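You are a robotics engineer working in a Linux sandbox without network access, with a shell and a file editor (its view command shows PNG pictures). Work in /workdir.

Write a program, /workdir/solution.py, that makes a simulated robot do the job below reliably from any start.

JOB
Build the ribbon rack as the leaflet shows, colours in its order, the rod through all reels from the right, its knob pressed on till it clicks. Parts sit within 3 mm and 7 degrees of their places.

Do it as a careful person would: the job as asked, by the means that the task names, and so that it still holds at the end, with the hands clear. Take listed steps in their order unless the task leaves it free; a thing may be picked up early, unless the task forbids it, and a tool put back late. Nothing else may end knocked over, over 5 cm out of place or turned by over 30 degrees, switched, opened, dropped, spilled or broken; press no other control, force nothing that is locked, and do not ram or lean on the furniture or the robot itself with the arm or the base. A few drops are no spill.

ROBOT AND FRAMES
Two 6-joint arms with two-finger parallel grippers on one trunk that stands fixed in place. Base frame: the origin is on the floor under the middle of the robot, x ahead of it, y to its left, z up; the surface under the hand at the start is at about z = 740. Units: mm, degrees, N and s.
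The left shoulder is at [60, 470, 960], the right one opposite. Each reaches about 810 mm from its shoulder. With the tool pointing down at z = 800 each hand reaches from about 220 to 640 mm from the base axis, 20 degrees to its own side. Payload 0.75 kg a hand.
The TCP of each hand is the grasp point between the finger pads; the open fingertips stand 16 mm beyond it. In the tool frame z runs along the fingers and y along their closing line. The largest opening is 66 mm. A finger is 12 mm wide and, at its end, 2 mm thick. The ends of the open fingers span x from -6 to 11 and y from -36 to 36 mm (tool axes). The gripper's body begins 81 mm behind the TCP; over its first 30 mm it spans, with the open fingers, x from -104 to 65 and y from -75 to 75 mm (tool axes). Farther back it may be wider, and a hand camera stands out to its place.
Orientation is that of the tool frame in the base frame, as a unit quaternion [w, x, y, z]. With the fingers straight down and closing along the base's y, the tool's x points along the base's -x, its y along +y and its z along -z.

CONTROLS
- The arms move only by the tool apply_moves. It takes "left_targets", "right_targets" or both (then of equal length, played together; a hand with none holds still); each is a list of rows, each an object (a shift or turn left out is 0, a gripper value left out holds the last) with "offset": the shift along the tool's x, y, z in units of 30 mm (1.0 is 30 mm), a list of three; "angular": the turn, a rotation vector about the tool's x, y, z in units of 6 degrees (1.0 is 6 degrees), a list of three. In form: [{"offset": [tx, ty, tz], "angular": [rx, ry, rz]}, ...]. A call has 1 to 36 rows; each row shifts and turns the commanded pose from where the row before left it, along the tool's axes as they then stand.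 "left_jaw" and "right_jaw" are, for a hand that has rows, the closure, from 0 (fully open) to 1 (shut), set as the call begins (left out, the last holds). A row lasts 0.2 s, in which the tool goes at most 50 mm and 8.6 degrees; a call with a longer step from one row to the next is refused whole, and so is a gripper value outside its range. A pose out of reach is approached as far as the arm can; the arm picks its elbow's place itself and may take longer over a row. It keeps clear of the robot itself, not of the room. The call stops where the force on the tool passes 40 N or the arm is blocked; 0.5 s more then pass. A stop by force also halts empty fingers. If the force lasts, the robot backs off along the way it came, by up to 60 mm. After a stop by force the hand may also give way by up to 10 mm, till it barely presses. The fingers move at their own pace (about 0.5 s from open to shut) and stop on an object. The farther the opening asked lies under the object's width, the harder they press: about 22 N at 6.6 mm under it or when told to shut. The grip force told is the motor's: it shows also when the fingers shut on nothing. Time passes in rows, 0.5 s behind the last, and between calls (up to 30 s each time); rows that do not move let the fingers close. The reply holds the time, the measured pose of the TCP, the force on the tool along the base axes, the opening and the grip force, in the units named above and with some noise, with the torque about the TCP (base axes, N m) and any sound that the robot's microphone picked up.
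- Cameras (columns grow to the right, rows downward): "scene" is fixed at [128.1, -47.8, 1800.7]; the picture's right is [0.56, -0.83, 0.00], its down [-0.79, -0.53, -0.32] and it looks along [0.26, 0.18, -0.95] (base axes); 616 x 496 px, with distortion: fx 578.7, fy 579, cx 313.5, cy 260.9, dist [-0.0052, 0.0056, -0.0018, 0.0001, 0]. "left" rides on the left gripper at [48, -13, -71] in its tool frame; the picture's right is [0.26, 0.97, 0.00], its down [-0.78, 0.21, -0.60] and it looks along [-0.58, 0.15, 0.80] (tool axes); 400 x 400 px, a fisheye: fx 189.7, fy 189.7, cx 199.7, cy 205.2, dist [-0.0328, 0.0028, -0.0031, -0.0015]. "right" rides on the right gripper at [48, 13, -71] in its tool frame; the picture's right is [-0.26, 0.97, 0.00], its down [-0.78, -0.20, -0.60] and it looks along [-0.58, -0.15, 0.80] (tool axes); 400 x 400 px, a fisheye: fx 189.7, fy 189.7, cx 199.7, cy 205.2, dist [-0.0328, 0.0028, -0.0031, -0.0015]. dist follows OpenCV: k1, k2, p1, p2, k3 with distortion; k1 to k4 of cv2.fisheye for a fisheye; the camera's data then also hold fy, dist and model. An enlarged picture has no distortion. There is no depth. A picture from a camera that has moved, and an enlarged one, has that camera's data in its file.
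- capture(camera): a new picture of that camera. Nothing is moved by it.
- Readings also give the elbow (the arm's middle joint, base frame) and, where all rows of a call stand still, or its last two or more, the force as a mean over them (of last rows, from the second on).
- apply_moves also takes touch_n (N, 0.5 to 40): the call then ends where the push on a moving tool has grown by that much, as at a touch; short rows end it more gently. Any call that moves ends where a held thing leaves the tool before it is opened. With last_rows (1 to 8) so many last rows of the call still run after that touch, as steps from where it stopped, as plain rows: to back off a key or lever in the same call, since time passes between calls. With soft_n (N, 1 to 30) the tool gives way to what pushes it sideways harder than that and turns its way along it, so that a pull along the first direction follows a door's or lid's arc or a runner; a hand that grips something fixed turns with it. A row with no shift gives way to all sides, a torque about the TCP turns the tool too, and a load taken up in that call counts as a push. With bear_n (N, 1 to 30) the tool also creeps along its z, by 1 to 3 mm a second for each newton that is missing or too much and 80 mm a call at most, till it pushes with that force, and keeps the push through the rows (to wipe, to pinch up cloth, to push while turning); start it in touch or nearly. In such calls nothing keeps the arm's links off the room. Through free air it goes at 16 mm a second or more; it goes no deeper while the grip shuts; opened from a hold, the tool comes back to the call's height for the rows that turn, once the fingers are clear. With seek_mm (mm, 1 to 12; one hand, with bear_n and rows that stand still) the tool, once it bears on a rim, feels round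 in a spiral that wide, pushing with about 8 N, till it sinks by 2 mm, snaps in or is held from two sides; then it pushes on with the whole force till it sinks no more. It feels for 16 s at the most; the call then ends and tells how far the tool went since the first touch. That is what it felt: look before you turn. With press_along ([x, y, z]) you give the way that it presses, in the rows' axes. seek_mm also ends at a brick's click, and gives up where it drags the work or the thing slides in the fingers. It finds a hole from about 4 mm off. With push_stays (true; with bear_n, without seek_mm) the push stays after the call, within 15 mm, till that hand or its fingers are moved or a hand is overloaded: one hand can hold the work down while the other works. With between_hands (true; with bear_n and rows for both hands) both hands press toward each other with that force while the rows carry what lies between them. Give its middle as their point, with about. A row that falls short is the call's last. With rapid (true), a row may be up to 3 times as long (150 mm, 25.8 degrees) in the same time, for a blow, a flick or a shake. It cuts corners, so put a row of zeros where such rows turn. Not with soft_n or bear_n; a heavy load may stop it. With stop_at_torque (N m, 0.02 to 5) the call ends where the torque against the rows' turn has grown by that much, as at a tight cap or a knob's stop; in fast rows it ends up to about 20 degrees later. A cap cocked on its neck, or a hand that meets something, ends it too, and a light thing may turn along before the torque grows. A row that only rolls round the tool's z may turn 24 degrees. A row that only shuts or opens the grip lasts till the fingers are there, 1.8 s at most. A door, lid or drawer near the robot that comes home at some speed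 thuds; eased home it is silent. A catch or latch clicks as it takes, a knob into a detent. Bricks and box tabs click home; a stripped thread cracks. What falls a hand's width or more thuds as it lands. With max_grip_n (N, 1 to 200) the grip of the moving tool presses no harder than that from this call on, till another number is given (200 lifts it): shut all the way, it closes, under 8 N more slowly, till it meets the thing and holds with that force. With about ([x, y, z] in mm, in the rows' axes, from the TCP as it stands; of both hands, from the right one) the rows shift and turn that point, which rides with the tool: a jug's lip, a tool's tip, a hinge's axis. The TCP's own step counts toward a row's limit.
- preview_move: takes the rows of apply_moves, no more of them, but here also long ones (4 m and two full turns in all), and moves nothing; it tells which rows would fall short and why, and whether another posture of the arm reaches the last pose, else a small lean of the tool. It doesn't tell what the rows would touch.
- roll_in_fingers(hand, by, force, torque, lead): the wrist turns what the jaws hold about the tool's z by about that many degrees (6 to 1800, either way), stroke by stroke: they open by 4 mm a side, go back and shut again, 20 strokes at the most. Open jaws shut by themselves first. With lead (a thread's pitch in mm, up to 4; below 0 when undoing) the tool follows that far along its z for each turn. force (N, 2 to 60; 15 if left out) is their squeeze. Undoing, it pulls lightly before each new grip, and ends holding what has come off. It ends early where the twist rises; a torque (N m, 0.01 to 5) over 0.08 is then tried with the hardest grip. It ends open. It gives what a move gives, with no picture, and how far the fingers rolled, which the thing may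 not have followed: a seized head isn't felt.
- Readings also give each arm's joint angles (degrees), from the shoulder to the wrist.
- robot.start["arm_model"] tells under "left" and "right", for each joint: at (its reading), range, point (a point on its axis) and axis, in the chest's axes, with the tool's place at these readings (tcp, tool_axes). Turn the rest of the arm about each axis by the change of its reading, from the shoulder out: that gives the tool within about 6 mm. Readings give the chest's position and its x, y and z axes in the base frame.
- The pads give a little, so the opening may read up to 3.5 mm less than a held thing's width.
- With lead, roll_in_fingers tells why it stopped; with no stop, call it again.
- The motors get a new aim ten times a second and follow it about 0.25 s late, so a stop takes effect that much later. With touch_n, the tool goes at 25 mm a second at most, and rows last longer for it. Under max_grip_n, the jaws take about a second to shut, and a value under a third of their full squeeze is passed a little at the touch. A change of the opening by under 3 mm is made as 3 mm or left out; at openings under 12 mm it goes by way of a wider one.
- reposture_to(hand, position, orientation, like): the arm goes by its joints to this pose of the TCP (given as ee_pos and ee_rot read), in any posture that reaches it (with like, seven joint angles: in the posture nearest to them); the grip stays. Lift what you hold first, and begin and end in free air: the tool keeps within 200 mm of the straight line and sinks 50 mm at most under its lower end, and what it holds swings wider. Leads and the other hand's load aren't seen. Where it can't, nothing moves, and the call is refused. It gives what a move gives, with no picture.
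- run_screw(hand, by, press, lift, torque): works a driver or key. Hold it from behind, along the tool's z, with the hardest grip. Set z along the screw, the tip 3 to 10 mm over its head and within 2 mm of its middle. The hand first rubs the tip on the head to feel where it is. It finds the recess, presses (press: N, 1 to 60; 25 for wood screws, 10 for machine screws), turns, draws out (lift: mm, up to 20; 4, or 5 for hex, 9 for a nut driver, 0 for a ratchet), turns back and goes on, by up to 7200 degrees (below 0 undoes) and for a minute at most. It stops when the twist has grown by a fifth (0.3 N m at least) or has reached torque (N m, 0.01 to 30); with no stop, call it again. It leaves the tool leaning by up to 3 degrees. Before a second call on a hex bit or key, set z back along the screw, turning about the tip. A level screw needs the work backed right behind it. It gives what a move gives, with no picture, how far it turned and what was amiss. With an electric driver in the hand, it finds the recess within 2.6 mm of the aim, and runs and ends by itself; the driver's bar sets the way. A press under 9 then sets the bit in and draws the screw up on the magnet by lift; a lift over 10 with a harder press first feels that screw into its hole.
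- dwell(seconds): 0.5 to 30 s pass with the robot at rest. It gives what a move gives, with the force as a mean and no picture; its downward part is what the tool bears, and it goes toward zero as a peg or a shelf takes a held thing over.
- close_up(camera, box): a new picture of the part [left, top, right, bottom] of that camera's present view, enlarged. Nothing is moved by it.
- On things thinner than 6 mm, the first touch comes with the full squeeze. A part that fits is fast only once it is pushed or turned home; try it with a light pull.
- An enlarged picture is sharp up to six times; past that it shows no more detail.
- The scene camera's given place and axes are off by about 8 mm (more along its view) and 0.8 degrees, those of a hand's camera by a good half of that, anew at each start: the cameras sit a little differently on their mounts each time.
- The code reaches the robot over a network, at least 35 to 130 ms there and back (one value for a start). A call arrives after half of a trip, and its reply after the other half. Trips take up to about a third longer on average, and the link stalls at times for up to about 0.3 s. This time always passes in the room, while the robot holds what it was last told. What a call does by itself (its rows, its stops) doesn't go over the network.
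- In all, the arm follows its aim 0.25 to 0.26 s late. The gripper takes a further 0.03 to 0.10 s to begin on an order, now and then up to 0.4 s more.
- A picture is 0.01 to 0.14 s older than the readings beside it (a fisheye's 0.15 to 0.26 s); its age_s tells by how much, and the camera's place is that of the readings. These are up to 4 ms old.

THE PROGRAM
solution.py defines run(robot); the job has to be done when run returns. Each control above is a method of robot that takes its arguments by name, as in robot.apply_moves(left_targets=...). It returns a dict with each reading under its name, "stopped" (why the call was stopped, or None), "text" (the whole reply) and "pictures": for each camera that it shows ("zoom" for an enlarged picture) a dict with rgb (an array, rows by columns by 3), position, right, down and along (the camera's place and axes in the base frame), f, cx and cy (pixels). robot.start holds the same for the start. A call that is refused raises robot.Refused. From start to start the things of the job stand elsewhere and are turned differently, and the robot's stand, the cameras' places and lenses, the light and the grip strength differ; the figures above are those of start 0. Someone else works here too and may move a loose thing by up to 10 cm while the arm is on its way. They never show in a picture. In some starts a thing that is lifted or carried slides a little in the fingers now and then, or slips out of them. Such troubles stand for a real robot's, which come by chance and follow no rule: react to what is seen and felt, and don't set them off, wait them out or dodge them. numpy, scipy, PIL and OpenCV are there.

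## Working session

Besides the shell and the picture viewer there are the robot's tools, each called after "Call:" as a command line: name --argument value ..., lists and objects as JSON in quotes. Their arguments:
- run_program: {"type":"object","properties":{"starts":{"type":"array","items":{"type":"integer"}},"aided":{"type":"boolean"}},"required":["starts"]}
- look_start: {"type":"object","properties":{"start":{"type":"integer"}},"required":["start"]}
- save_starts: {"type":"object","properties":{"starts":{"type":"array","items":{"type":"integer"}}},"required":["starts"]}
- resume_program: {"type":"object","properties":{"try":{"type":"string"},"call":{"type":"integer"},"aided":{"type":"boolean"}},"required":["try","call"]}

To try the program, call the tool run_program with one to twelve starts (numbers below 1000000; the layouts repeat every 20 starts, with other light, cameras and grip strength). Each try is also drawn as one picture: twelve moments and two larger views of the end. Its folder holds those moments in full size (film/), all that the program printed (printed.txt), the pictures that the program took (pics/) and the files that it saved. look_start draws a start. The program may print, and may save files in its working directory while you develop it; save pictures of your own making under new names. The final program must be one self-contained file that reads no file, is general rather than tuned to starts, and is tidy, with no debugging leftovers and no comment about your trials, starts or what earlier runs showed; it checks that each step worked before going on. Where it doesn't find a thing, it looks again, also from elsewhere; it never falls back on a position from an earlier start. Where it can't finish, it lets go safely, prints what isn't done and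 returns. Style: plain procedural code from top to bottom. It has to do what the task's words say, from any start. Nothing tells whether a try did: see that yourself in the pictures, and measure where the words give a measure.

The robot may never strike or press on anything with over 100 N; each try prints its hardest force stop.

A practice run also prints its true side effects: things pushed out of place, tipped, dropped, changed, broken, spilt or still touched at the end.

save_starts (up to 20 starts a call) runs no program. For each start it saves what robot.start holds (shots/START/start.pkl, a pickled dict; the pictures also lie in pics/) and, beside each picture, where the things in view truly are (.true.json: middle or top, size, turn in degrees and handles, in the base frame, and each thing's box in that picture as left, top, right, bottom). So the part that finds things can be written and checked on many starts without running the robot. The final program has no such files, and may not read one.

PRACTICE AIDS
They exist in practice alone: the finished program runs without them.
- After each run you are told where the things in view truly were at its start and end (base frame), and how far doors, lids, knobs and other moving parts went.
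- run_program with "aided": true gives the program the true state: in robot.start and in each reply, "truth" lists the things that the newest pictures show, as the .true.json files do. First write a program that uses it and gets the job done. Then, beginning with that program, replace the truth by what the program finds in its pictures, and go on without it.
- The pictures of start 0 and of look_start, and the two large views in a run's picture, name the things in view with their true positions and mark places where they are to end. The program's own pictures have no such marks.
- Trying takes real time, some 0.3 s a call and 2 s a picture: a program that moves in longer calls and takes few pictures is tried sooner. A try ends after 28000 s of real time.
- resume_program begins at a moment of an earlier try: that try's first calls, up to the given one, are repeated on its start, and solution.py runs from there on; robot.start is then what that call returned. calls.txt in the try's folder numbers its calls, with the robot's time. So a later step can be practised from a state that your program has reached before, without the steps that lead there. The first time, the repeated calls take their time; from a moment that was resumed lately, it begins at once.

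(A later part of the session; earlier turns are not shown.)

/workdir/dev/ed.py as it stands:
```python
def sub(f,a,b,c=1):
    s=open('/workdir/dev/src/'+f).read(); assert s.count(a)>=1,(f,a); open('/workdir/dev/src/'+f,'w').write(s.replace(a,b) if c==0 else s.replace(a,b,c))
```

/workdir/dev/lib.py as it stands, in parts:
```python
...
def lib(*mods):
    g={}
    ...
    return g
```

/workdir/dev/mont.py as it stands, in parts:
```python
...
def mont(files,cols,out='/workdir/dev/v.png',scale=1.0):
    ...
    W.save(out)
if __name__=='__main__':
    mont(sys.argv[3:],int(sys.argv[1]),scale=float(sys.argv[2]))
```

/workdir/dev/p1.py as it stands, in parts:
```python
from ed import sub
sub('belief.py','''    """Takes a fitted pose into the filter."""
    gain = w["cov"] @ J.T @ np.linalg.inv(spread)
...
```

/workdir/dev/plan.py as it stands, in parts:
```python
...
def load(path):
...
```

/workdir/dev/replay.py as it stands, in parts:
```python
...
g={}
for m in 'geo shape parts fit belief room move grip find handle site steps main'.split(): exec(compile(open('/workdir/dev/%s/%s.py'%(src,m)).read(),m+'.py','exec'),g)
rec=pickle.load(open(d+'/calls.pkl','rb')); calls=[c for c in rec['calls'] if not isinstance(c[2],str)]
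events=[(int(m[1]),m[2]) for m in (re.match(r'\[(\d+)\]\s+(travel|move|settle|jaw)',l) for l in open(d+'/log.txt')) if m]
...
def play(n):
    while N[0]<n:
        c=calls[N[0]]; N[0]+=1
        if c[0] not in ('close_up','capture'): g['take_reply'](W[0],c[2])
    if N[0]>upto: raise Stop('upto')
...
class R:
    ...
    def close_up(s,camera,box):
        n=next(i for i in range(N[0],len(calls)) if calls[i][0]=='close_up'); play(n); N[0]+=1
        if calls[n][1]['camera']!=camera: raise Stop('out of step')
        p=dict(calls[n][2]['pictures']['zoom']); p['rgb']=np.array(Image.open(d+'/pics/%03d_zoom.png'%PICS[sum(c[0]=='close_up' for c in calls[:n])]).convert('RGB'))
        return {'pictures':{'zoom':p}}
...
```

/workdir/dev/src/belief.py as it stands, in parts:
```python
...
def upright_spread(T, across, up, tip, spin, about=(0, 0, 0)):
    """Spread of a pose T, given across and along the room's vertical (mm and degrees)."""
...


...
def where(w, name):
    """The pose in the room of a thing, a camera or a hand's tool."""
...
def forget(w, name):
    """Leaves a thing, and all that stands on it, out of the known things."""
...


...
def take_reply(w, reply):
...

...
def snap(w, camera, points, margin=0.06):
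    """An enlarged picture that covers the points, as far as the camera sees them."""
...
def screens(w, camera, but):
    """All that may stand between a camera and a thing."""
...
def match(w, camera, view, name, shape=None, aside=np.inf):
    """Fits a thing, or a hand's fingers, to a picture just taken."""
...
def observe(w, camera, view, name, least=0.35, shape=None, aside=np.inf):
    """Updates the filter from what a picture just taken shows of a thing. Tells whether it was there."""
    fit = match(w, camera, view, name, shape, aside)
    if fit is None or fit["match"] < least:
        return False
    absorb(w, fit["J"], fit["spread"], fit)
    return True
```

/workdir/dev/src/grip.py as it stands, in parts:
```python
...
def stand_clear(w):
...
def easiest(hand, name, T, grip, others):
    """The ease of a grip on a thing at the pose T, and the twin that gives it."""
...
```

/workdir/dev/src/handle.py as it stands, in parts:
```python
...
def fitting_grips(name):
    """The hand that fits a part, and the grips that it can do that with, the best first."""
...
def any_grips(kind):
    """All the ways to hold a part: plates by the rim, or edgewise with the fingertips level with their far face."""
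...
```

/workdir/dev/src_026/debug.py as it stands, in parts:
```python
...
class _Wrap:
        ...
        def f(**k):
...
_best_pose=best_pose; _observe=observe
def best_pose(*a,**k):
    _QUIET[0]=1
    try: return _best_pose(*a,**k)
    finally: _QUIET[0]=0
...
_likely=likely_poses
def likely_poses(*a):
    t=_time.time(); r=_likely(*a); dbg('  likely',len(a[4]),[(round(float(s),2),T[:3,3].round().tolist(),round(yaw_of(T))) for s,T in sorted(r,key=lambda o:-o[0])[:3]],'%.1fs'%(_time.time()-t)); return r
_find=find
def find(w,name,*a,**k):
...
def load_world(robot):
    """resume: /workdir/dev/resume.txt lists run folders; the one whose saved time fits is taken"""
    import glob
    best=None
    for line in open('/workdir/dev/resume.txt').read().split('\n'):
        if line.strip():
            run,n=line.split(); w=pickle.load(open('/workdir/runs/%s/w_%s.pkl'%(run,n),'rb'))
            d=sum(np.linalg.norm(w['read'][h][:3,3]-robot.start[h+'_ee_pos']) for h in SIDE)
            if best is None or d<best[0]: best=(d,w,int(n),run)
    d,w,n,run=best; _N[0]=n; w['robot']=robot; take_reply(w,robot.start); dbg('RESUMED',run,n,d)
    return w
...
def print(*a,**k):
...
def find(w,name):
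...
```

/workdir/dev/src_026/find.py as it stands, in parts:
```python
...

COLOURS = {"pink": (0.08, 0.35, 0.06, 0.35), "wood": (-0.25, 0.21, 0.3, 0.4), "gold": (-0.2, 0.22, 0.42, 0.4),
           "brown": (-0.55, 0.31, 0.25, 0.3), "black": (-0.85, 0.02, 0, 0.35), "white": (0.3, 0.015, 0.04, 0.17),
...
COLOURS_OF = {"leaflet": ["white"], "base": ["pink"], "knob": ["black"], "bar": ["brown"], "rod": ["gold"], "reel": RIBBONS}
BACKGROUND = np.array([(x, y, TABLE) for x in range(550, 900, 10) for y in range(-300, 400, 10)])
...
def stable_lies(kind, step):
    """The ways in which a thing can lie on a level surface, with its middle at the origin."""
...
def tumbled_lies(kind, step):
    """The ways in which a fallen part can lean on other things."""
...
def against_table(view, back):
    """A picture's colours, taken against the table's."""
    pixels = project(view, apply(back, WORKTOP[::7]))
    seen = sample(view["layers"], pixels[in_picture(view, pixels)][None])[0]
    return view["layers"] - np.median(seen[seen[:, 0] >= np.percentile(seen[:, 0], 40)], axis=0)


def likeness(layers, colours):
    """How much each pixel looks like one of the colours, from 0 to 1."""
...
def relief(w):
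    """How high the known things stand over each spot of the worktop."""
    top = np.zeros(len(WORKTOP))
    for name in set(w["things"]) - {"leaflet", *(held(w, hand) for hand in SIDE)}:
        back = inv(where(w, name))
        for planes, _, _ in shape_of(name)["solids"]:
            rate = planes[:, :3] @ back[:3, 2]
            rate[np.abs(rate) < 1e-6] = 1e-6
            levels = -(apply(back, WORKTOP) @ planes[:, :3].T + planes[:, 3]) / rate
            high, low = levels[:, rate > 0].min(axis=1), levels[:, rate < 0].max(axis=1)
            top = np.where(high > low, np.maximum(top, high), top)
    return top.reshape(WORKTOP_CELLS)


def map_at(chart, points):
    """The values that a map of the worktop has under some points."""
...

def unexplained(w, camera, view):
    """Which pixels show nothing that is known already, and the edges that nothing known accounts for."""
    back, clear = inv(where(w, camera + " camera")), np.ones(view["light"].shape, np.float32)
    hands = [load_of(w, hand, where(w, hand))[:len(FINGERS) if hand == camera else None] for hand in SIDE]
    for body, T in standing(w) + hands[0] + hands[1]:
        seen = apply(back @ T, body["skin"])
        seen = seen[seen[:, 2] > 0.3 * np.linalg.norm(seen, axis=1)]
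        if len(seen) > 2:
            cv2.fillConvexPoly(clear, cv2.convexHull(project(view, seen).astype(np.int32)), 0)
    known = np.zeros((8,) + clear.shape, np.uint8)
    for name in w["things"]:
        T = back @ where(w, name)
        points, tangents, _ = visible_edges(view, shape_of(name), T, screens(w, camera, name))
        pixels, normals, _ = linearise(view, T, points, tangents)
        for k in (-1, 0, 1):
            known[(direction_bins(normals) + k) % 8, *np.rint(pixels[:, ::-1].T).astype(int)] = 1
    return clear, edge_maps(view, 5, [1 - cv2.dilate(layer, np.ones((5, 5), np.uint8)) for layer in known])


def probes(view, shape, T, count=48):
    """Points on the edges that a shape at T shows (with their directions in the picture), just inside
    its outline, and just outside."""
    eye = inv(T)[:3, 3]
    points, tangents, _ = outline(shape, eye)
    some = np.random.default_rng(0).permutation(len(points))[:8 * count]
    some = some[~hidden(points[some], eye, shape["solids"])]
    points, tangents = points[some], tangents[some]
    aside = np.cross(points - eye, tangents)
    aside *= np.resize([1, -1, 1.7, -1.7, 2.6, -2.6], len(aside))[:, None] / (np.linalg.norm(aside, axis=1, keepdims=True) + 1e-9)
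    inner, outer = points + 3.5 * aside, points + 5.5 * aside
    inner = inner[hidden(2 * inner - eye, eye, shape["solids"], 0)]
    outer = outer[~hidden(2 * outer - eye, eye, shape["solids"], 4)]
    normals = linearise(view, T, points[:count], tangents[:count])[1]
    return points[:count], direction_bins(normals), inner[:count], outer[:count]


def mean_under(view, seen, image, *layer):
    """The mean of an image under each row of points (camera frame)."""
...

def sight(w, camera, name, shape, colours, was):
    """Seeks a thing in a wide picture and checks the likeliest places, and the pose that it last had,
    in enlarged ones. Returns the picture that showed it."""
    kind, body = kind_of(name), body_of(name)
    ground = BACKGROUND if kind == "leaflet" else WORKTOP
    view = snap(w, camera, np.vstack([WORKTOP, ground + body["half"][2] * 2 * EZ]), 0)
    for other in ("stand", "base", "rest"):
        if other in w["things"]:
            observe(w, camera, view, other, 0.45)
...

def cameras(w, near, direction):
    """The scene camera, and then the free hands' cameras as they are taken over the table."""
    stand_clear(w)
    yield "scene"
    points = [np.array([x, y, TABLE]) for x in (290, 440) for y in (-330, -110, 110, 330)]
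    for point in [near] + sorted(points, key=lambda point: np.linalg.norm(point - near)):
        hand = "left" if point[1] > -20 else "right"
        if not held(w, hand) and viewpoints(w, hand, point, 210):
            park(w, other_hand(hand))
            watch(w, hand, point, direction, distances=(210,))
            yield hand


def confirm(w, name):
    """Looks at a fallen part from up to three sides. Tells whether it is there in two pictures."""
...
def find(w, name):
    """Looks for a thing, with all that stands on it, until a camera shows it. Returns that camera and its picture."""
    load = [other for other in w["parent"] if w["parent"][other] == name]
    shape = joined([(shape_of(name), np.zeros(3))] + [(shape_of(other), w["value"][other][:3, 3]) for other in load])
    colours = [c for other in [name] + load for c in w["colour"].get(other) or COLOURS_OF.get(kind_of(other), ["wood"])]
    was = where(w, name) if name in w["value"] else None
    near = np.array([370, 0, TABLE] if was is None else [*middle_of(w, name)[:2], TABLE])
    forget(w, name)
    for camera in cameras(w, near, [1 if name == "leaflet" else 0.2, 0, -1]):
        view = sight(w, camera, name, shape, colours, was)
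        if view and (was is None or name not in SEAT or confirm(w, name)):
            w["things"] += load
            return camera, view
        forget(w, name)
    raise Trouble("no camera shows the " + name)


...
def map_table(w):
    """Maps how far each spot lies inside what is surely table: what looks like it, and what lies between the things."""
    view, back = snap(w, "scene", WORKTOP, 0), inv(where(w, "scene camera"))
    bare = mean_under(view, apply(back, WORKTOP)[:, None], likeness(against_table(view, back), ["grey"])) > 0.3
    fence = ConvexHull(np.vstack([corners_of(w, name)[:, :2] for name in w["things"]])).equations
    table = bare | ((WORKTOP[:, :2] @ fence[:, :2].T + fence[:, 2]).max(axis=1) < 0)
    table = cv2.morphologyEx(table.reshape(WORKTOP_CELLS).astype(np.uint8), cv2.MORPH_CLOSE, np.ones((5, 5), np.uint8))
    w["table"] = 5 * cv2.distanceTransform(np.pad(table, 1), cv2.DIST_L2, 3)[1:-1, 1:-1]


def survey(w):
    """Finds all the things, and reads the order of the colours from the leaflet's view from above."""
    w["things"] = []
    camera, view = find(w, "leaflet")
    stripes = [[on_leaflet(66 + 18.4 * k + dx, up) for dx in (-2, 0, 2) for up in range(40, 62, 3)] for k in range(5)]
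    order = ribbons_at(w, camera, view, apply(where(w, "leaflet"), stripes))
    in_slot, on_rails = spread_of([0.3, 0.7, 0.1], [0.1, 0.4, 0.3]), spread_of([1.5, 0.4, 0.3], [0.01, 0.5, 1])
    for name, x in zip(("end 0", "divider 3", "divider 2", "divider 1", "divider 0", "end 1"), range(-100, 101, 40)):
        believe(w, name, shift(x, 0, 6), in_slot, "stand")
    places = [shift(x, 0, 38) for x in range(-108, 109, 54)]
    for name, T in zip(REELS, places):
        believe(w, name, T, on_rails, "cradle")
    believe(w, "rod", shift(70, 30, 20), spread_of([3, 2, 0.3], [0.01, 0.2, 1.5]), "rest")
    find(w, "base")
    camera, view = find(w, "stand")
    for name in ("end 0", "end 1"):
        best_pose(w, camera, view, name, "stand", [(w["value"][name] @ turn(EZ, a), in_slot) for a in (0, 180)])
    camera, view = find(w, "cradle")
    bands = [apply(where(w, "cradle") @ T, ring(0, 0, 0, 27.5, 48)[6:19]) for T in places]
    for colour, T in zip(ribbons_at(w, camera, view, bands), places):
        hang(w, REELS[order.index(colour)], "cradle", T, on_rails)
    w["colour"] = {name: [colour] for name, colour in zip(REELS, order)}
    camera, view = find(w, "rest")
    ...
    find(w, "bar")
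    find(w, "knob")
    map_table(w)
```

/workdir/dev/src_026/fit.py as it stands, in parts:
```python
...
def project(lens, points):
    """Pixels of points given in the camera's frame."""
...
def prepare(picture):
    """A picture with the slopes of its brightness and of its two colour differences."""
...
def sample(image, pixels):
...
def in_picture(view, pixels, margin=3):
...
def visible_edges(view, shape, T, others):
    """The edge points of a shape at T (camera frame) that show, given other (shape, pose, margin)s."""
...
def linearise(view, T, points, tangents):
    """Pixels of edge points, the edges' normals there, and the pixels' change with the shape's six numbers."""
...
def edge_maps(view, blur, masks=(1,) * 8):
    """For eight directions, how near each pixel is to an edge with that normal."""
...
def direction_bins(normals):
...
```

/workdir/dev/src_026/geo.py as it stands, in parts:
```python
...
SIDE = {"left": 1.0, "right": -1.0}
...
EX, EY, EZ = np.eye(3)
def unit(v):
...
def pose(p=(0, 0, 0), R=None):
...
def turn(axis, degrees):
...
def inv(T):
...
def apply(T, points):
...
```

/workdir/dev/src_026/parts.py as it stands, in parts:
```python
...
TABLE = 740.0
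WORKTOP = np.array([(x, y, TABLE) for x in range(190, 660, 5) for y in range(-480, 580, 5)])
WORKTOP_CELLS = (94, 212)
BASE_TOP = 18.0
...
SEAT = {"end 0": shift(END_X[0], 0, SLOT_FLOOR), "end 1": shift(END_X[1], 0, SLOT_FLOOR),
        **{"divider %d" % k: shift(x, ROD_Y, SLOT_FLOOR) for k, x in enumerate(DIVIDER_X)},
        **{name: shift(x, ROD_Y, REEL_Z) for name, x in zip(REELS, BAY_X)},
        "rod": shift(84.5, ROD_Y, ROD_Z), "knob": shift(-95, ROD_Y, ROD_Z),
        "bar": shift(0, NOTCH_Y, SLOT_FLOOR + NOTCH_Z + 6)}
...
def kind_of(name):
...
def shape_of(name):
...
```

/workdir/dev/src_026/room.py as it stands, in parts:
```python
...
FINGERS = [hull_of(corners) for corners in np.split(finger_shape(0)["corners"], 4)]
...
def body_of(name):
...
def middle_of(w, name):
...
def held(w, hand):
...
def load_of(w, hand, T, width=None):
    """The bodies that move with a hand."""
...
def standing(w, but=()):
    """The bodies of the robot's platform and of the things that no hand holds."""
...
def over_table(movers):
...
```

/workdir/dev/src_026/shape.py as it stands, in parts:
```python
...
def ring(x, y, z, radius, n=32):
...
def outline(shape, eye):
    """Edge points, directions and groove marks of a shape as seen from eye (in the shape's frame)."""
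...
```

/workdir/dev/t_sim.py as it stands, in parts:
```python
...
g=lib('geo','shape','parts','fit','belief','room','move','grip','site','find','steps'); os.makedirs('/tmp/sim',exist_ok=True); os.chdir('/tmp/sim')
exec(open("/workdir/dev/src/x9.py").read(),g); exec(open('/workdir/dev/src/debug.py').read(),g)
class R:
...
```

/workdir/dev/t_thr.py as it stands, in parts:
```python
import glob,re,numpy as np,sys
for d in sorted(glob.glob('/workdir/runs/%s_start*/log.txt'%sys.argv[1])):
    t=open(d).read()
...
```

```bash
cd /workdir/dev; cp -r src src_026k; cat > /tmp/e1.py <<'EOF'
import sys; sys.path.insert(0,'/workdir/dev')
from ed import sub
s=open('/workdir/dev/src/find.py').read()
a=s.index('def unexplained('); b=s.index('def probes(')
s=s[:a]+'''def uncovered(view, back, bodies):
    """Which pixels show none of the bodies."""
    clear = np.ones(view["light"].shape, np.float32)
    for body, T in bodies:
        seen = apply(back @ T, body["skin"])
        seen = seen[seen[:, 2] > 0.3 * np.linalg.norm(seen, axis=1)]
        if len(seen) > 2:
            cv2.fillConvexPoly(clear, cv2.convexHull(project(view, seen).astype(np.int32)), 0)
    return clear


def unknown_edges(w, camera, view):
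    """The edges in a picture that no known thing accounts for."""
    back, known = inv(where(w, camera + " camera")), np.zeros((8,) + view["light"].shape, np.uint8)
    for name in w["things"]:
        T = back @ where(w, name)
        points, tangents, _ = visible_edges(view, shape_of(name), T, screens(w, camera, name))
        pixels, normals, _ = linearise(view, T, points, tangents)
        for k in (-1, 0, 1):
            known[(direction_bins(normals) + k) % 8, *np.rint(pixels[:, ::-1].T).astype(int)] = 1
    return edge_maps(view, 5, [1 - cv2.dilate(layer, np.ones((5, 5), np.uint8)) for layer in known])


def cut_like(old, view):
    """An older picture of a fixed camera, cut like a new one."""
    scale = view["f"] / old["f"]
    M = np.array([[scale, 0, view["cx"] - scale * old["cx"]], [0, scale, view["cy"] - scale * old["cy"]]])
    return prepare(dict(view, rgb=cv2.warpAffine(old["rgb"], M, view["light"].shape[::-1], borderMode=cv2.BORDER_REPLICATE)))


def clues_to(w, camera, view, name, colours):
    """Maps of a wide picture: where it has a thing's colours, and edges, that are new or not accounted for."""
    back = inv(where(w, camera + " camera"))
    layers, compared = against_table(view, back), camera == "scene" and "overview" in w
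    hands = [load_of(w, hand, where(w, hand))[:len(FINGERS) if hand == camera else None] for hand in SIDE]
    clear = uncovered(view, back, standing(w, ("base", "leaflet")[:1 + compared]) + hands[0] + hands[1])
    shade, edges = likeness(layers, colours), unknown_edges(w, camera, view)
    if compared:
        old, elsewhere = cut_like(w["overview"], view), uncovered(view, back, [(body_of(name), w["surveyed"][name])])
        change = np.linalg.norm(layers - against_table(old, back), axis=2)
        shade *= 1 - elsewhere * np.clip(1 - change / 0.15, 0, 0.85)
        edges = np.maximum(edges - elsewhere * edge_maps(old, 5), 0)
    return {"view": view, "back": back, "filling": shade * (0.35 + 0.65 * clear), "around": shade * clear, "edges": edges}


'''+s[b:]
a=s.index('def likely_poses('); b=s.index('def best_pose(')
s=s[:a]+'''def rating(clues, shape, lie, places):
    """How well a shape, in a lie at each of some neighbouring places, covers its colour and lies on edges."""
    view, back = clues["view"], clues["back"]
    T = back @ pose(places.mean(axis=0)) @ lie
    on, bins, inner, outer = probes(view, shape, T)
    on, inner, outer = (apply(back, places)[:, None] + apply(lie, p) @ back[:3, :3].T for p in (on, inner, outer))
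    sizes = np.ptp(shape["corners"], axis=0)
    faces = sizes.prod() / sizes
    shown = np.abs(unit(inv(T)[:3, 3] - shape["corners"].mean(axis=0))) @ faces / np.linalg.norm(faces)
    colour = mean_under(view, inner, clues["filling"]) - 0.8 * mean_under(view, outer, clues["around"])
    return np.sqrt(shown) * colour * (0.2 + mean_under(view, on, clues["edges"], bins))


def colour_over(clues, spots, rise, image):
    return mean_under(clues["view"], apply(clues["back"], spots + np.outer(rise, EZ))[:, None], image)


def likely_poses(clues, heights, shape, skin, lies, spots):
    """The poses, each a lie set down over a spot, that rate best, with their ratings."""
    rise = -apply(lies[0], skin)[:, 2].min() + map_at(heights, spots)
    spots = spots[colour_over(clues, spots, rise, cv2.dilate(cv2.blur(clues["filling"], (5, 5)), np.ones((9, 9)))) > 0.12]
    found, tiles = [], (spots[:, :2] - spots[:, :2].min(axis=0, initial=1e3)) // 200 @ [1, 10]
    for tile in np.unique(tiles):
        for lie in lies:
            places, feet = spots[tiles == tile], apply(lie, skin)
            places[:, 2] += (map_at(heights, places[:, None] + feet) - feet[:, 2]).max(axis=1)
            scores = rating(clues, shape, lie, places)
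            found += [(scores[k], pose(places[k]) @ lie) for k in np.argsort(-scores)[:2]]
    return found


def blotches(clues, heights, size):
    """The spots round each of the three places that have most of the colour sought."""
    pixels = int(0.8 * size * clues["view"]["f"] / abs(inv(clues["back"])[2, 3] - TABLE))
    strength = colour_over(clues, WORKTOP, heights.ravel() + 10, cv2.blur(clues["filling"], (pixels, pixels)))
    for _ in range(3):
        far = np.linalg.norm(WORKTOP - WORKTOP[np.argmax(strength)], axis=1)
        strength[far < 1.2 * size] = 0
        yield WORKTOP[far < 0.8 * size]


def unsteady(heights, body, T):
    """How far the middle of a body lies beyond all the points that bear it, and how deep it lies in things (mm)."""
    points = apply(T, body["skin"])
    over, under = (points[:, 2] - TABLE - map_at(grow(heights, np.ones((3, 3))), points) for grow in (cv2.dilate, cv2.erode))
    beyond = (points[over < 5] - apply(T, body["centre"]))[:, :2] @ ring(0, 0, 0, 1, 16)[:, 1:].T
    return max(0, beyond.min(axis=0, initial=30).max()) + np.clip(-under.min() - 5, 0, 30)


'''+s[b:]
a=s.index('def sight('); b=s.index('def cameras(')
s=s[:a]+'''def guesses(clues, heights, name, shape, hints):
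    """Lists of poses to try a thing in, each with its spread: one list for each place, the likeliest first.
    Hints are the poses that it has had; a part that has them may also have tumbled."""
    kind, body = kind_of(name), body_of(name)
    size, loose = np.clip(np.linalg.norm(body["half"]), 33, 150), name in SEAT
    step, ground = 650 / size, BACKGROUND if kind == "leaflet" else WORKTOP
    skin = np.unique(np.vstack([shape["corners"], body["skin"][::5]]).round(1), axis=0) if loose else body["skin"][:8]
    options = [(score + 0.03, T, True) for score, T in likely_poses(clues, heights, shape, skin, stable_lies(kind, step), ground)]
    for spots in blotches(clues, heights, size) if loose and hints else ():
        options += [(score, T, False) for score, T in likely_poses(clues, heights, shape, skin, tumbled_lies(kind, 1.2 * step), spots)]
    options += [(0.2, T, False) for T in hints]
    options = sorted((option for option in options if option[0] > 0.1), key=lambda option: -option[0])
    flip = pose(body["centre"]) @ turn(EZ, 180) @ pose(-body["centre"])
    while options:
        middles = np.array([apply(T, body["centre"]) for _, T, _ in options])
        here, tries = np.linalg.norm(middles - middles[0], axis=1) < max(45, 0.6 * size), []
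        for (_, T, stable), near in zip(options, here):
            if near and len(tries) < (20 if loose else 8) and all(np.abs(apply(T - U, skin)).max() > max(9, 0.2 * size) for U, _ in tries):
                level = stable and name != "leaflet" and (over_table([(body, T)]) < 1 or name == "bar")
                tries += [(U, upright_spread(U, 60, *((0.3, 0.1) if level else (6, 1 if stable else 7)), 0.6 * step, body["centre"]))
                          for U in (T, T @ flip)[:1 if loose or name == "leaflet" else 2]]
        yield tries
        options = [option for option, near in zip(options, here) if not near]


def sightings(w, camera, name, shape, colours, hints):
    """Seeks a thing in a wide picture and checks the likeliest places in enlarged ones. Yields those that show it."""
    view = snap(w, camera, np.vstack([WORKTOP, BACKGROUND + 250 * EZ if name == "leaflet" else WORKTOP + 60 * EZ]), 0)
    for other in ("stand", "base", "rest"):
        if other in w["things"]:
            observe(w, camera, view, other, 0.45)
    clues, heights, margin = clues_to(w, camera, view, name, colours), relief(w), 0.02 if camera == "scene" else 0.1

    def doubt(T):
        return 0.006 * unsteady(heights, body_of(name), T) - 0.3 * rating(clues, shape, T, np.zeros((1, 3)))[0] if name in SEAT else 0

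    for _, tries in zip(range(5), guesses(clues, heights, name, shape, hints)):
        zoom = snap(w, camera, np.vstack([apply(T, shape["corners"]) for T, _ in tries]), margin)
        best_pose(w, camera, zoom, name, None, tries, shape, 8, doubt)
        if observe(w, camera, zoom, name, 0.45, shape, 8) and not any(
                np.linalg.norm(middle_of(w, other) - middle_of(w, name)) < 8 for other in w["things"] if other != name):
            zoom = snap(w, camera, apply(where(w, name), shape["corners"]), margin)
            if observe(w, camera, zoom, name, 0.45, shape):
                yield zoom
        forget(w, name)


'''+s[b:]
open('/workdir/dev/src/find.py','w').write(s)
sub('find.py','''    was = where(w, name) if name in w["value"] else None
    near = np.array([370, 0, TABLE] if was is None else [*middle_of(w, name)[:2], TABLE])
    forget(w, name)
    for camera in cameras(w, near, [1 if name == "leaflet" else 0.2, 0, -1]):
        view = sight(w, camera, name, shape, colours, was)
        if view and (was is None or name not in SEAT or confirm(w, name)):
            w["things"] += load
            return camera, view
        forget(w, name)
''','''    hints = [where(w, name), w["surveyed"][name]] if "surveyed" in w else []
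    fallen = hints and name in SEAT
    if fallen:
        hints.append(where(w, "base") @ SEAT[name])
    near = np.array([*middle_of(w, name)[:2], TABLE] if hints else [370, 0, TABLE])
    forget(w, name)
    for camera in cameras(w, near, [1 if name == "leaflet" else 0.2, 0, -1]):
        for view in sightings(w, camera, name, shape, colours, hints):
            if not fallen or confirm(w, name):
                w["things"] += load
                return camera, view
            stand_clear(w)
''')
sub('find.py','''    view, back = snap(w, "scene", WORKTOP, 0), inv(where(w, "scene camera"))
    bare''','''    view, back = w["overview"], inv(where(w, "scene camera"))
    bare''')
sub('find.py','''    find(w, "knob")
    map_table(w)''','''    find(w, "knob")
    stand_clear(w)
    w["overview"] = snap(w, "scene", np.vstack([WORKTOP, WORKTOP + 60 * EZ]), 0)
    w["surveyed"] = {name: where(w, name) for name in w["things"]}
    map_table(w)''')
sub('find.py','"wood": (-0.25, 0.21, 0.3, 0.4)','"wood": (-0.05, 0.21, 0.3, 0.6)')
sub('find.py','''- {"leaflet", *(held(w, hand) for hand in SIDE)}''','''- {held(w, hand) for hand in SIDE}''')
sub('find.py','''    pixels = project(view, apply(back, WORKTOP[::7]))
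    seen = sample(view["layers"], pixels[in_picture(view, pixels)][None])[0]
''','''    pixels = project(view, apply(back, WORKTOP[::7]))
    inside = in_picture(view, pixels)
    seen = sample(view["layers"], pixels[None])[0, inside if inside.any() else ~inside]
''')
sub('parts.py','range(190, 660, 5)','range(190, 720, 5)')
sub('parts.py','(94, 212)','(106, 212)')
sub('belief.py','''    if fit is None or fit["match"] < least:''','''    if fit is None or fit["match"] - 0.002 * fit["odd"] < least:''')
sub('debug.py','len(a[4])','len(a[4]),len(a[5])')
EOF
python3 /tmp/e1.py; cat t_find.py | head -50
```

```text
from lib import *
from layouts import things
import cv2, json, time
from mont import mont
g=lib('geo','shape','parts','fit','belief','room','move','grip','site','find','truth'); globals().update(g)
class R: pass
S=SHAPES
G={'base':(S['base'],['pink'],[np.eye(4)],6),
 'stand':(joined([(S['stand'],np.zeros(3))]+[(S['end' if abs(x)==100 else 'divider'],np.array([x,0,6.])) for x in range(-100,101,40)]),['wood'],[np.eye(4)],6),
 'cradle':(joined([(S['cradle'],np.zeros(3))]+[(S['reel'],np.array([x,0,38.])) for x in range(-108,109,54)]),RIBBONS,[np.eye(4)],6),
 'rest':(joined([(S['rest'],np.zeros(3)),(S['rod'],np.array([70,30,20.]))]),['wood','gold'],[np.eye(4)],8),
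 'bar':(S['bar'],['brown'],[shift(z=6),shift(z=22)],5),'knob':(S['knob'],['black'],[shift(z=10)@turn(EY,90)],360),
 'leaflet':(S['leaflet'],['white'],[np.eye(4)],4)}
ims=[]
for n in map(int,sys.argv[1:]):
    r=R(); r.start=pickle.load(open(f'../shots/{n}/start.pkl','rb'))
    w=new_world(r)
    try: init_truth(w,things(n))
    except Exception as e: print(n,'truth',repr(e)); continue
    cam='scene'
    pic=r.start['pictures'][cam]; view=prepare(pic); back=inv(where(w,cam+' camera'))
    layers=against_table(view,back); im=pic['rgb'].copy(); line='%2d'%n
    for name,(shape,cols,lies,step) in G.items():
        t=time.time()
        shade=cv2.GaussianBlur(likeness(layers,cols),(0,0),1.0)
        spots=BACKGROUND if name=='leaflet' else WORKTOP
        mid=apply(lies[0],shape['corners']).mean(0)
        px=project(view,apply(back,spots+[0,0,mid[2]] if name!='leaflet' else spots+[30,0,50]))
        keep=in_picture(view,px)&(sample(cv2.blur(shade,(7,7)),px[None])[0]>.25)
        L=[turn(EZ,a)@l for l in lies for a in (range(-180,180,step) if name!='leaflet' else range(-120,-60,4))]
        c=likely_poses(view,back,shape,shade,edge_maps(view,5),L,spots[keep]) if keep.any() else []
        if not c: line+=' %s none'%name; continue
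        for u in project(view,apply(back@c[0][1],outline(shape,inv(back@c[0][1])[:3,3])[0][::3])): cv2.circle(im,(int(u[0]),int(u[1])),0,(0,255,0),-1)
        if name=='leaflet': line+=' leaflet %.2f %s %.0f'%(c[0][0],c[0][1][:2,3],yaw_of(c[0][1])); continue
        T=where(w,name); d=np.array([np.linalg.norm(x[1][:2,3]-T[:2,3]) for x in c]); 
        tr=[x[0] for x,e in zip(c,d) if e<35]; fa=[x[0] for x,e in zip(c,d) if e>60]
        line+=' %s %.2f/%.2f(%d,%.0fs)'%(name,max(tr,default=0),max(fa,default=0),wrap(yaw_of(c[0][1])-yaw_of(T)) if name!='knob' else 0,time.time()-t)
    print(line,flush=True); ims.append(im)
mont(ims,3,'v%s.png'%sys.argv[1])
```

```bash
cd /workdir/dev; cat > /tmp/e2.py <<'EOF'
import sys; sys.path.insert(0,'/workdir/dev')
from ed import sub
sub('find.py','''    hints = [where(w, name), w["surveyed"][name]] if "surveyed" in w else []
    fallen = hints and name in SEAT
    if fallen:
        hints.append(where(w, "base") @ SEAT[name])
    near = np.array([*middle_of(w, name)[:2], TABLE] if hints else [370, 0, TABLE])
''','''    hints = [where(w, name), w["surveyed"][name], where(w, "base") @ SEAT[name]] if name in SEAT and "surveyed" in w else []
    near = np.array([*middle_of(w, name)[:2], TABLE] if name in w["value"] else [370, 0, TABLE])
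''')
sub('find.py','if not fallen or confirm','if not hints or confirm')
sub('find.py','if loose and hints else ()','if hints else ()')
EOF
python3 /tmp/e2.py; cat > t_ref.py <<'EOF'
"""t_ref.py run:call:wfile ... : wide stage of the re-finder on recorded pictures"""
from lib import *
import os,re,time,cv2
from PIL import Image
from mont import mont
g=lib(*'geo shape parts fit belief room move grip find'.split()); globals().update(g)
def pic(d,calls,n):
    P=sorted(int(f.split('_')[0]) for f in os.listdir(d+'/pics') if f.endswith('zoom.png'))
    p=dict(calls[n][2]['pictures']['zoom']); p['rgb']=np.array(Image.open(d+'/pics/%03d_zoom.png'%P[sum(c[0]=='close_up' for c in calls[:n])]).convert('RGB')); return p
def old_survey(d,calls):
    ws=sorted(int(f[2:-4]) for f in os.listdir(d) if f.startswith('w_')); n=[k for k in ws if k>10][0]
    w0=pickle.load(open(d+'/w_%d.pkl'%n,'rb'))
    k=max(i for i in range(n) if calls[i][0]=='close_up')
    return prepare(pic(d,calls,k)),{m:where(w0,m) for m in w0['things']}
if __name__=='__main__':
  ims=[]
  for case in sys.argv[1:]:
    run,n=case.split(':'); n=int(n); d='/workdir/runs/'+(run if '_' in run else '026_start'+run)
    calls=[c for c in pickle.load(open(d+'/calls.pkl','rb'))['calls'] if not isinstance(c[2],str)]
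    log=open(d+'/log.txt').read(); name=re.search(r'\[%d\] FIND (.*)'%n,log)[1]
    w=pickle.load(open(d+'/w_%d.pkl'%max(k for k in (int(f[2:-4]) for f in os.listdir(d) if f.startswith('w_')) if k<=n),'rb'))
    k=next(i for i in range(n,len(calls)) if calls[i][0]=='close_up')
    take_reply(w,next(c[2] for c in calls[k::-1] if c[0] not in('close_up','capture')))
    if 'overview' not in w: w['overview'],w['surveyed']=old_survey(d,calls)
    tr=re.search(r'\[(\d+)\]\s+TRUE %s (.*)'%name,log[log.index('[%d] FIND'%n):]); truth=np.array(eval(re.search(r'\), (\[.*?\])',tr[2])[1])) if tr else np.zeros(3)
    hints=[where(w,name),w['surveyed'][name],where(w,'base')@SEAT[name]]; forget(w,name)
    view=prepare(pic(d,calls,k)); t=time.time()
    for o in ('stand','base','rest'): observe(w,'scene',view,o,.45)
    clues=clues_to(w,'scene',view,name,w['colour'].get(name) or COLOURS_OF.get(kind_of(name),['wood'])); im=view['rgb'].copy(); line='%s %s true %s:'%(case,name,truth)
    for j,tries in zip(range(5),guesses(clues,relief(w),name,shape_of(name),hints)):
        T=tries[0][0]; c=apply(T,body_of(name)['centre']); line+=' %.2f/%d(%.0f)'%(rating(clues,shape_of(name),T,np.zeros((1,3)))[0],len(tries),np.linalg.norm(c-truth))
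        for u in project(view,apply(clues['back']@T,outline(shape_of(name),inv(clues['back']@T)[:3,3])[0][::2])): cv2.circle(im,(int(u[0]),int(u[1])),0,[(0,255,0),(255,255,0),(255,0,0),(255,0,255),(0,0,255)][j],-1)
    print(line,'%.0fs'%(time.time()-t),flush=True)
    ims+=[im,np.dstack([(255*clues['filling']).astype(np.uint8),(255*clues['edges'].max(0)).astype(np.uint8),0*im[...,0]])]
  mont(ims,4,'v.png')
EOF
python3 t_ref.py 27:125 36:152 22:204 24:123 25:178 29:155
```

```text
27:125 divider 0 true [424.  17. 753.]: 0.52/20(21) 0.32/9(66) 0.02/2(112) 0.07/20(121) 0.15/20(67) 28s
36:152 divider 2 true [394.  14. 785.]: 0.00/2(54) 0.09/20(262) 0.18/13(227) 0.10/12(303) 0.09/20(263) 29s
22:204 divider 3 true [444. 333. 783.]: 0.04/1(107) 0.09/20(18) 0.00/1(416) 0.09/1(32) 0.07/4(160) 32s
24:123 divider 0 true [681.  89. 770.]: 0.27/20(10) 0.03/6(220) 0.07/20(244) 0.00/2(202) 0.11/16(257) 26s
25:178 divider 3 true [339.  -2. 753.]: 0.51/20(9) 0.01/1(161) 0.05/20(368) -0.00/1(95) 0.20/17(51) 27s
29:155 divider 1 true [418.  22. 785.]: 0.48/20(214) 0.01/1(151) 0.09/20(285) 0.00/1(28) 0.12/1(180) 26s
```

View /workdir/dev/v.png

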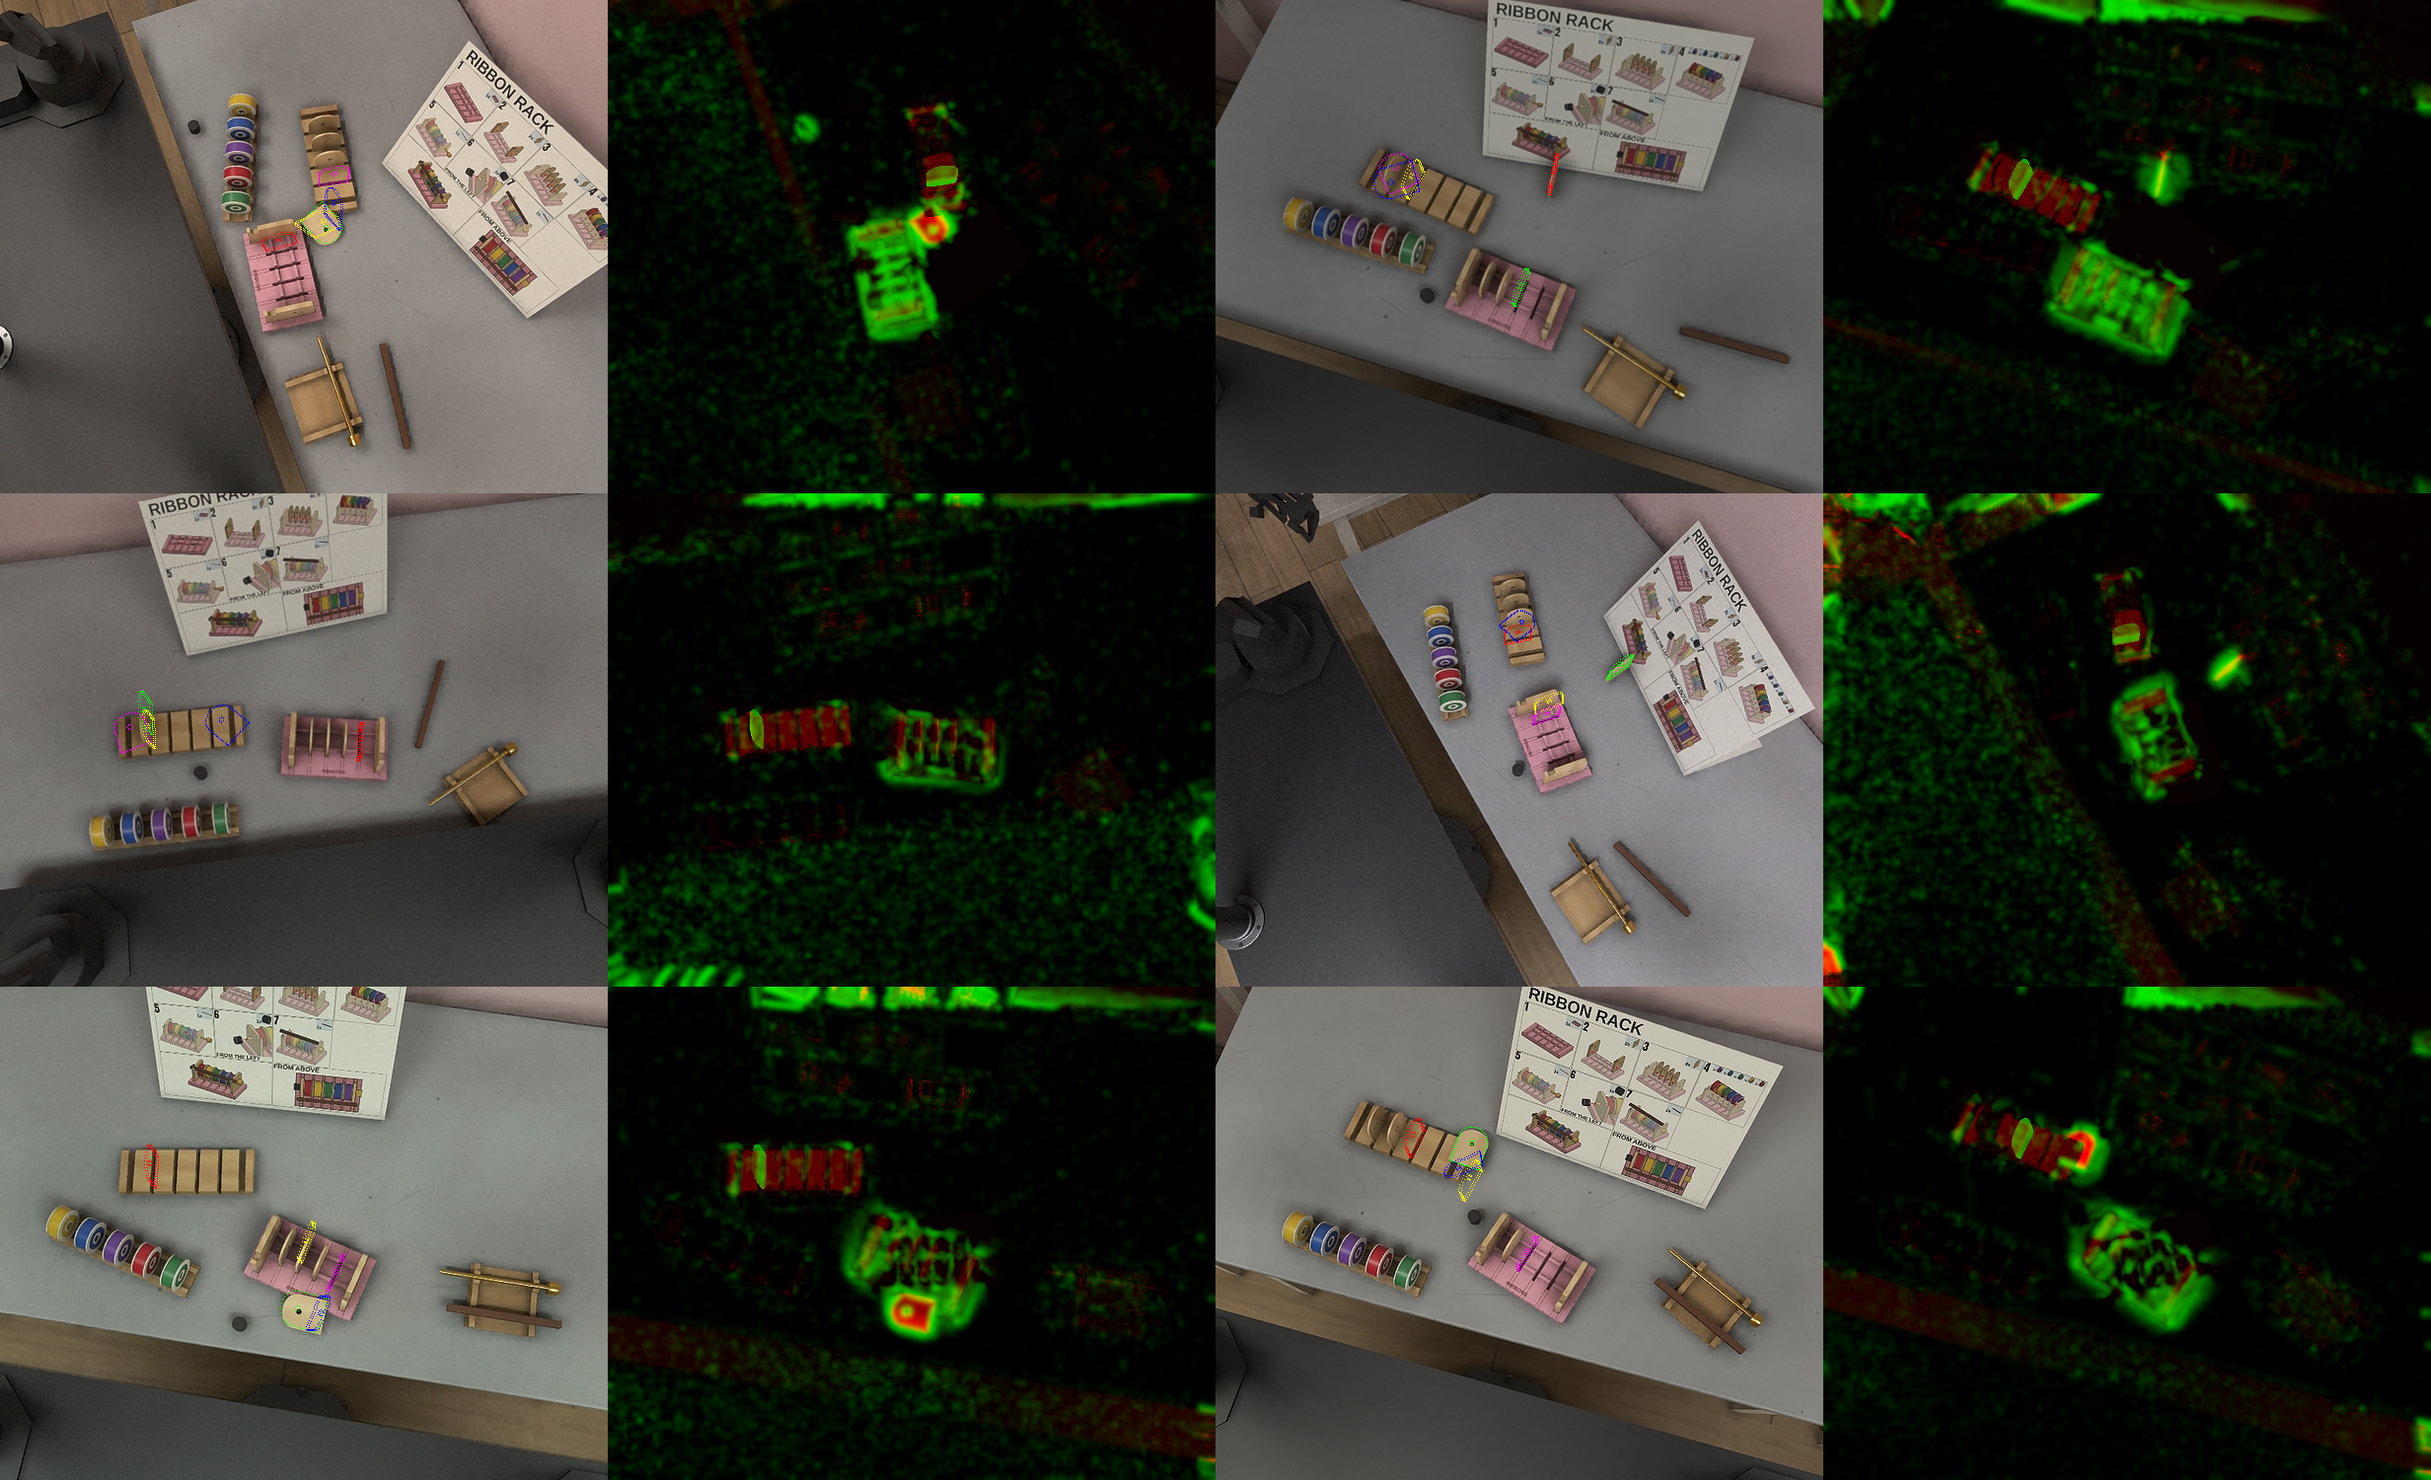

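```bash
cd /workdir/dev; cat > /tmp/e3.py <<'EOF'
import sys; sys.path.insert(0,'/workdir/dev')
from ed import sub
sub('find.py','[(0.2, T, False) for T in hints]','[(0.11 + abs(rating(clues, shape, T, np.zeros((1, 3)))[0]), T, False) for T in hints]')
sub('find.py','zip(range(5), guesses','zip(range(6), guesses')
EOF
python3 /tmp/e3.py; cat > t_ref2.py <<'EOF'
"""like t_ref, refines on the wide picture and asks the planner"""
from t_ref import *
import t_ref
g=t_ref.g
for m in 'handle site steps'.split(): exec(open('src/%s.py'%m).read(),g)
globals().update(g)
for case in sys.argv[1:]:
    run,n=case.split(':'); n=int(n); d='/workdir/runs/'+(run if '_' in run else '026_start'+run)
    calls=[c for c in pickle.load(open(d+'/calls.pkl','rb'))['calls'] if not isinstance(c[2],str)]
    log=open(d+'/log.txt').read(); name=re.search(r'\[%d\] FIND (.*)'%n,log)[1]
    w=pickle.load(open(d+'/w_%d.pkl'%max(k for k in (int(f[2:-4]) for f in os.listdir(d) if f.startswith('w_')) if k<=n),'rb'))
    k=next(i for i in range(n,len(calls)) if calls[i][0]=='close_up')
    take_reply(w,next(c[2] for c in calls[k::-1] if c[0] not in('close_up','capture')))
    if 'overview' not in w: w['overview'],w['surveyed']=old_survey(d,calls)
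    hints=[where(w,name),w['surveyed'][name],where(w,'base')@SEAT[name]]; forget(w,name)
    view=prepare(pic(d,calls,k))
    for o in ('stand','base','rest'): observe(w,'scene',view,o,.45)
    clues=clues_to(w,'scene',view,name,['wood']); H=relief(w); shape=shape_of(name)
    tries=next(guesses(clues,H,name,shape,hints))
    best_pose(w,'scene',view,name,None,tries,shape,8,lambda T:0.006*unsteady(H,body_of(name),T)-0.3*rating(clues,shape,T,np.zeros((1,3)))[0])
    f=match(w,'scene',view,name,shape,8); observe(w,'scene',view,name,0,shape,8)
    T=where(w,name); print(case,name,'m %.2f'%f['match'],middle_of(w,name),'up',T[2,:3],'unsteady %.0f'%unsteady(H,body_of(name),T),'low %.0f'%over_table([(body_of(name),T)]))
    pickle.dump(w,open('/tmp/w_%s_%d.pkl'%(run,n),'wb'))
    around=standing(w,(name,))
    print('  fit',max(easiest('left',name,T,gr,around)[0] for gr in fitting_grips(name)[1]),'any',sorted([round(easiest(h,name,T,gr,around)[0]) for gr in any_grips(kind_of(name)) for h in SIDE])[::-1][:5],flush=True)
EOF
(python3 t_ref2.py 27:125 36:152 22:204 > o1.txt 2>&1 &  python3 t_ref2.py 24:123 25:178 29:155 > o2.txt 2>&1; wait); cat o1.txt o2.txt
```

```text
27:125 divider 0 m 0.86 [437.91  29.25 756.83] up [-0.92  0.21 -0.34] unsteady 6 low 0
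  fit -1000.0 any [23, 23, 22, 22, 21]
36:152 divider 2 m 0.85 [513.73 226.73 779.33] up [-0.33 -0.01  0.94] unsteady 8 low 4
  fit 22.34445597087697 any [23, 23, 23, 23, 23]
22:204 divider 3 m 0.78 [425.46 277.94 783.35] up [-0.22  0.03  0.97] unsteady 7 low 6
  fit 22.55568209612745 any [23, 23, 23, 23, 23]
24:123 divider 0 m 0.58 [679.    93.89 770.  ] up [0. 1. 0.] unsteady 0 low -0
  fit -111.66842563932047 any [-112, -112, -113, -113, -124]
25:178 divider 3 m 0.83 [342.06  -7.28 752.67] up [-0.92 -0.38 -0.02] unsteady 0 low -1
  fit -1000.0 any [6, 6, 6, 6, -16]
29:155 divider 1 m 0.83 [595.67 154.5  758.75] up [-1.    0.    0.01] unsteady 9 low 17
  fit -1000.0 any [-135, -135, -135, -135, -190]
```

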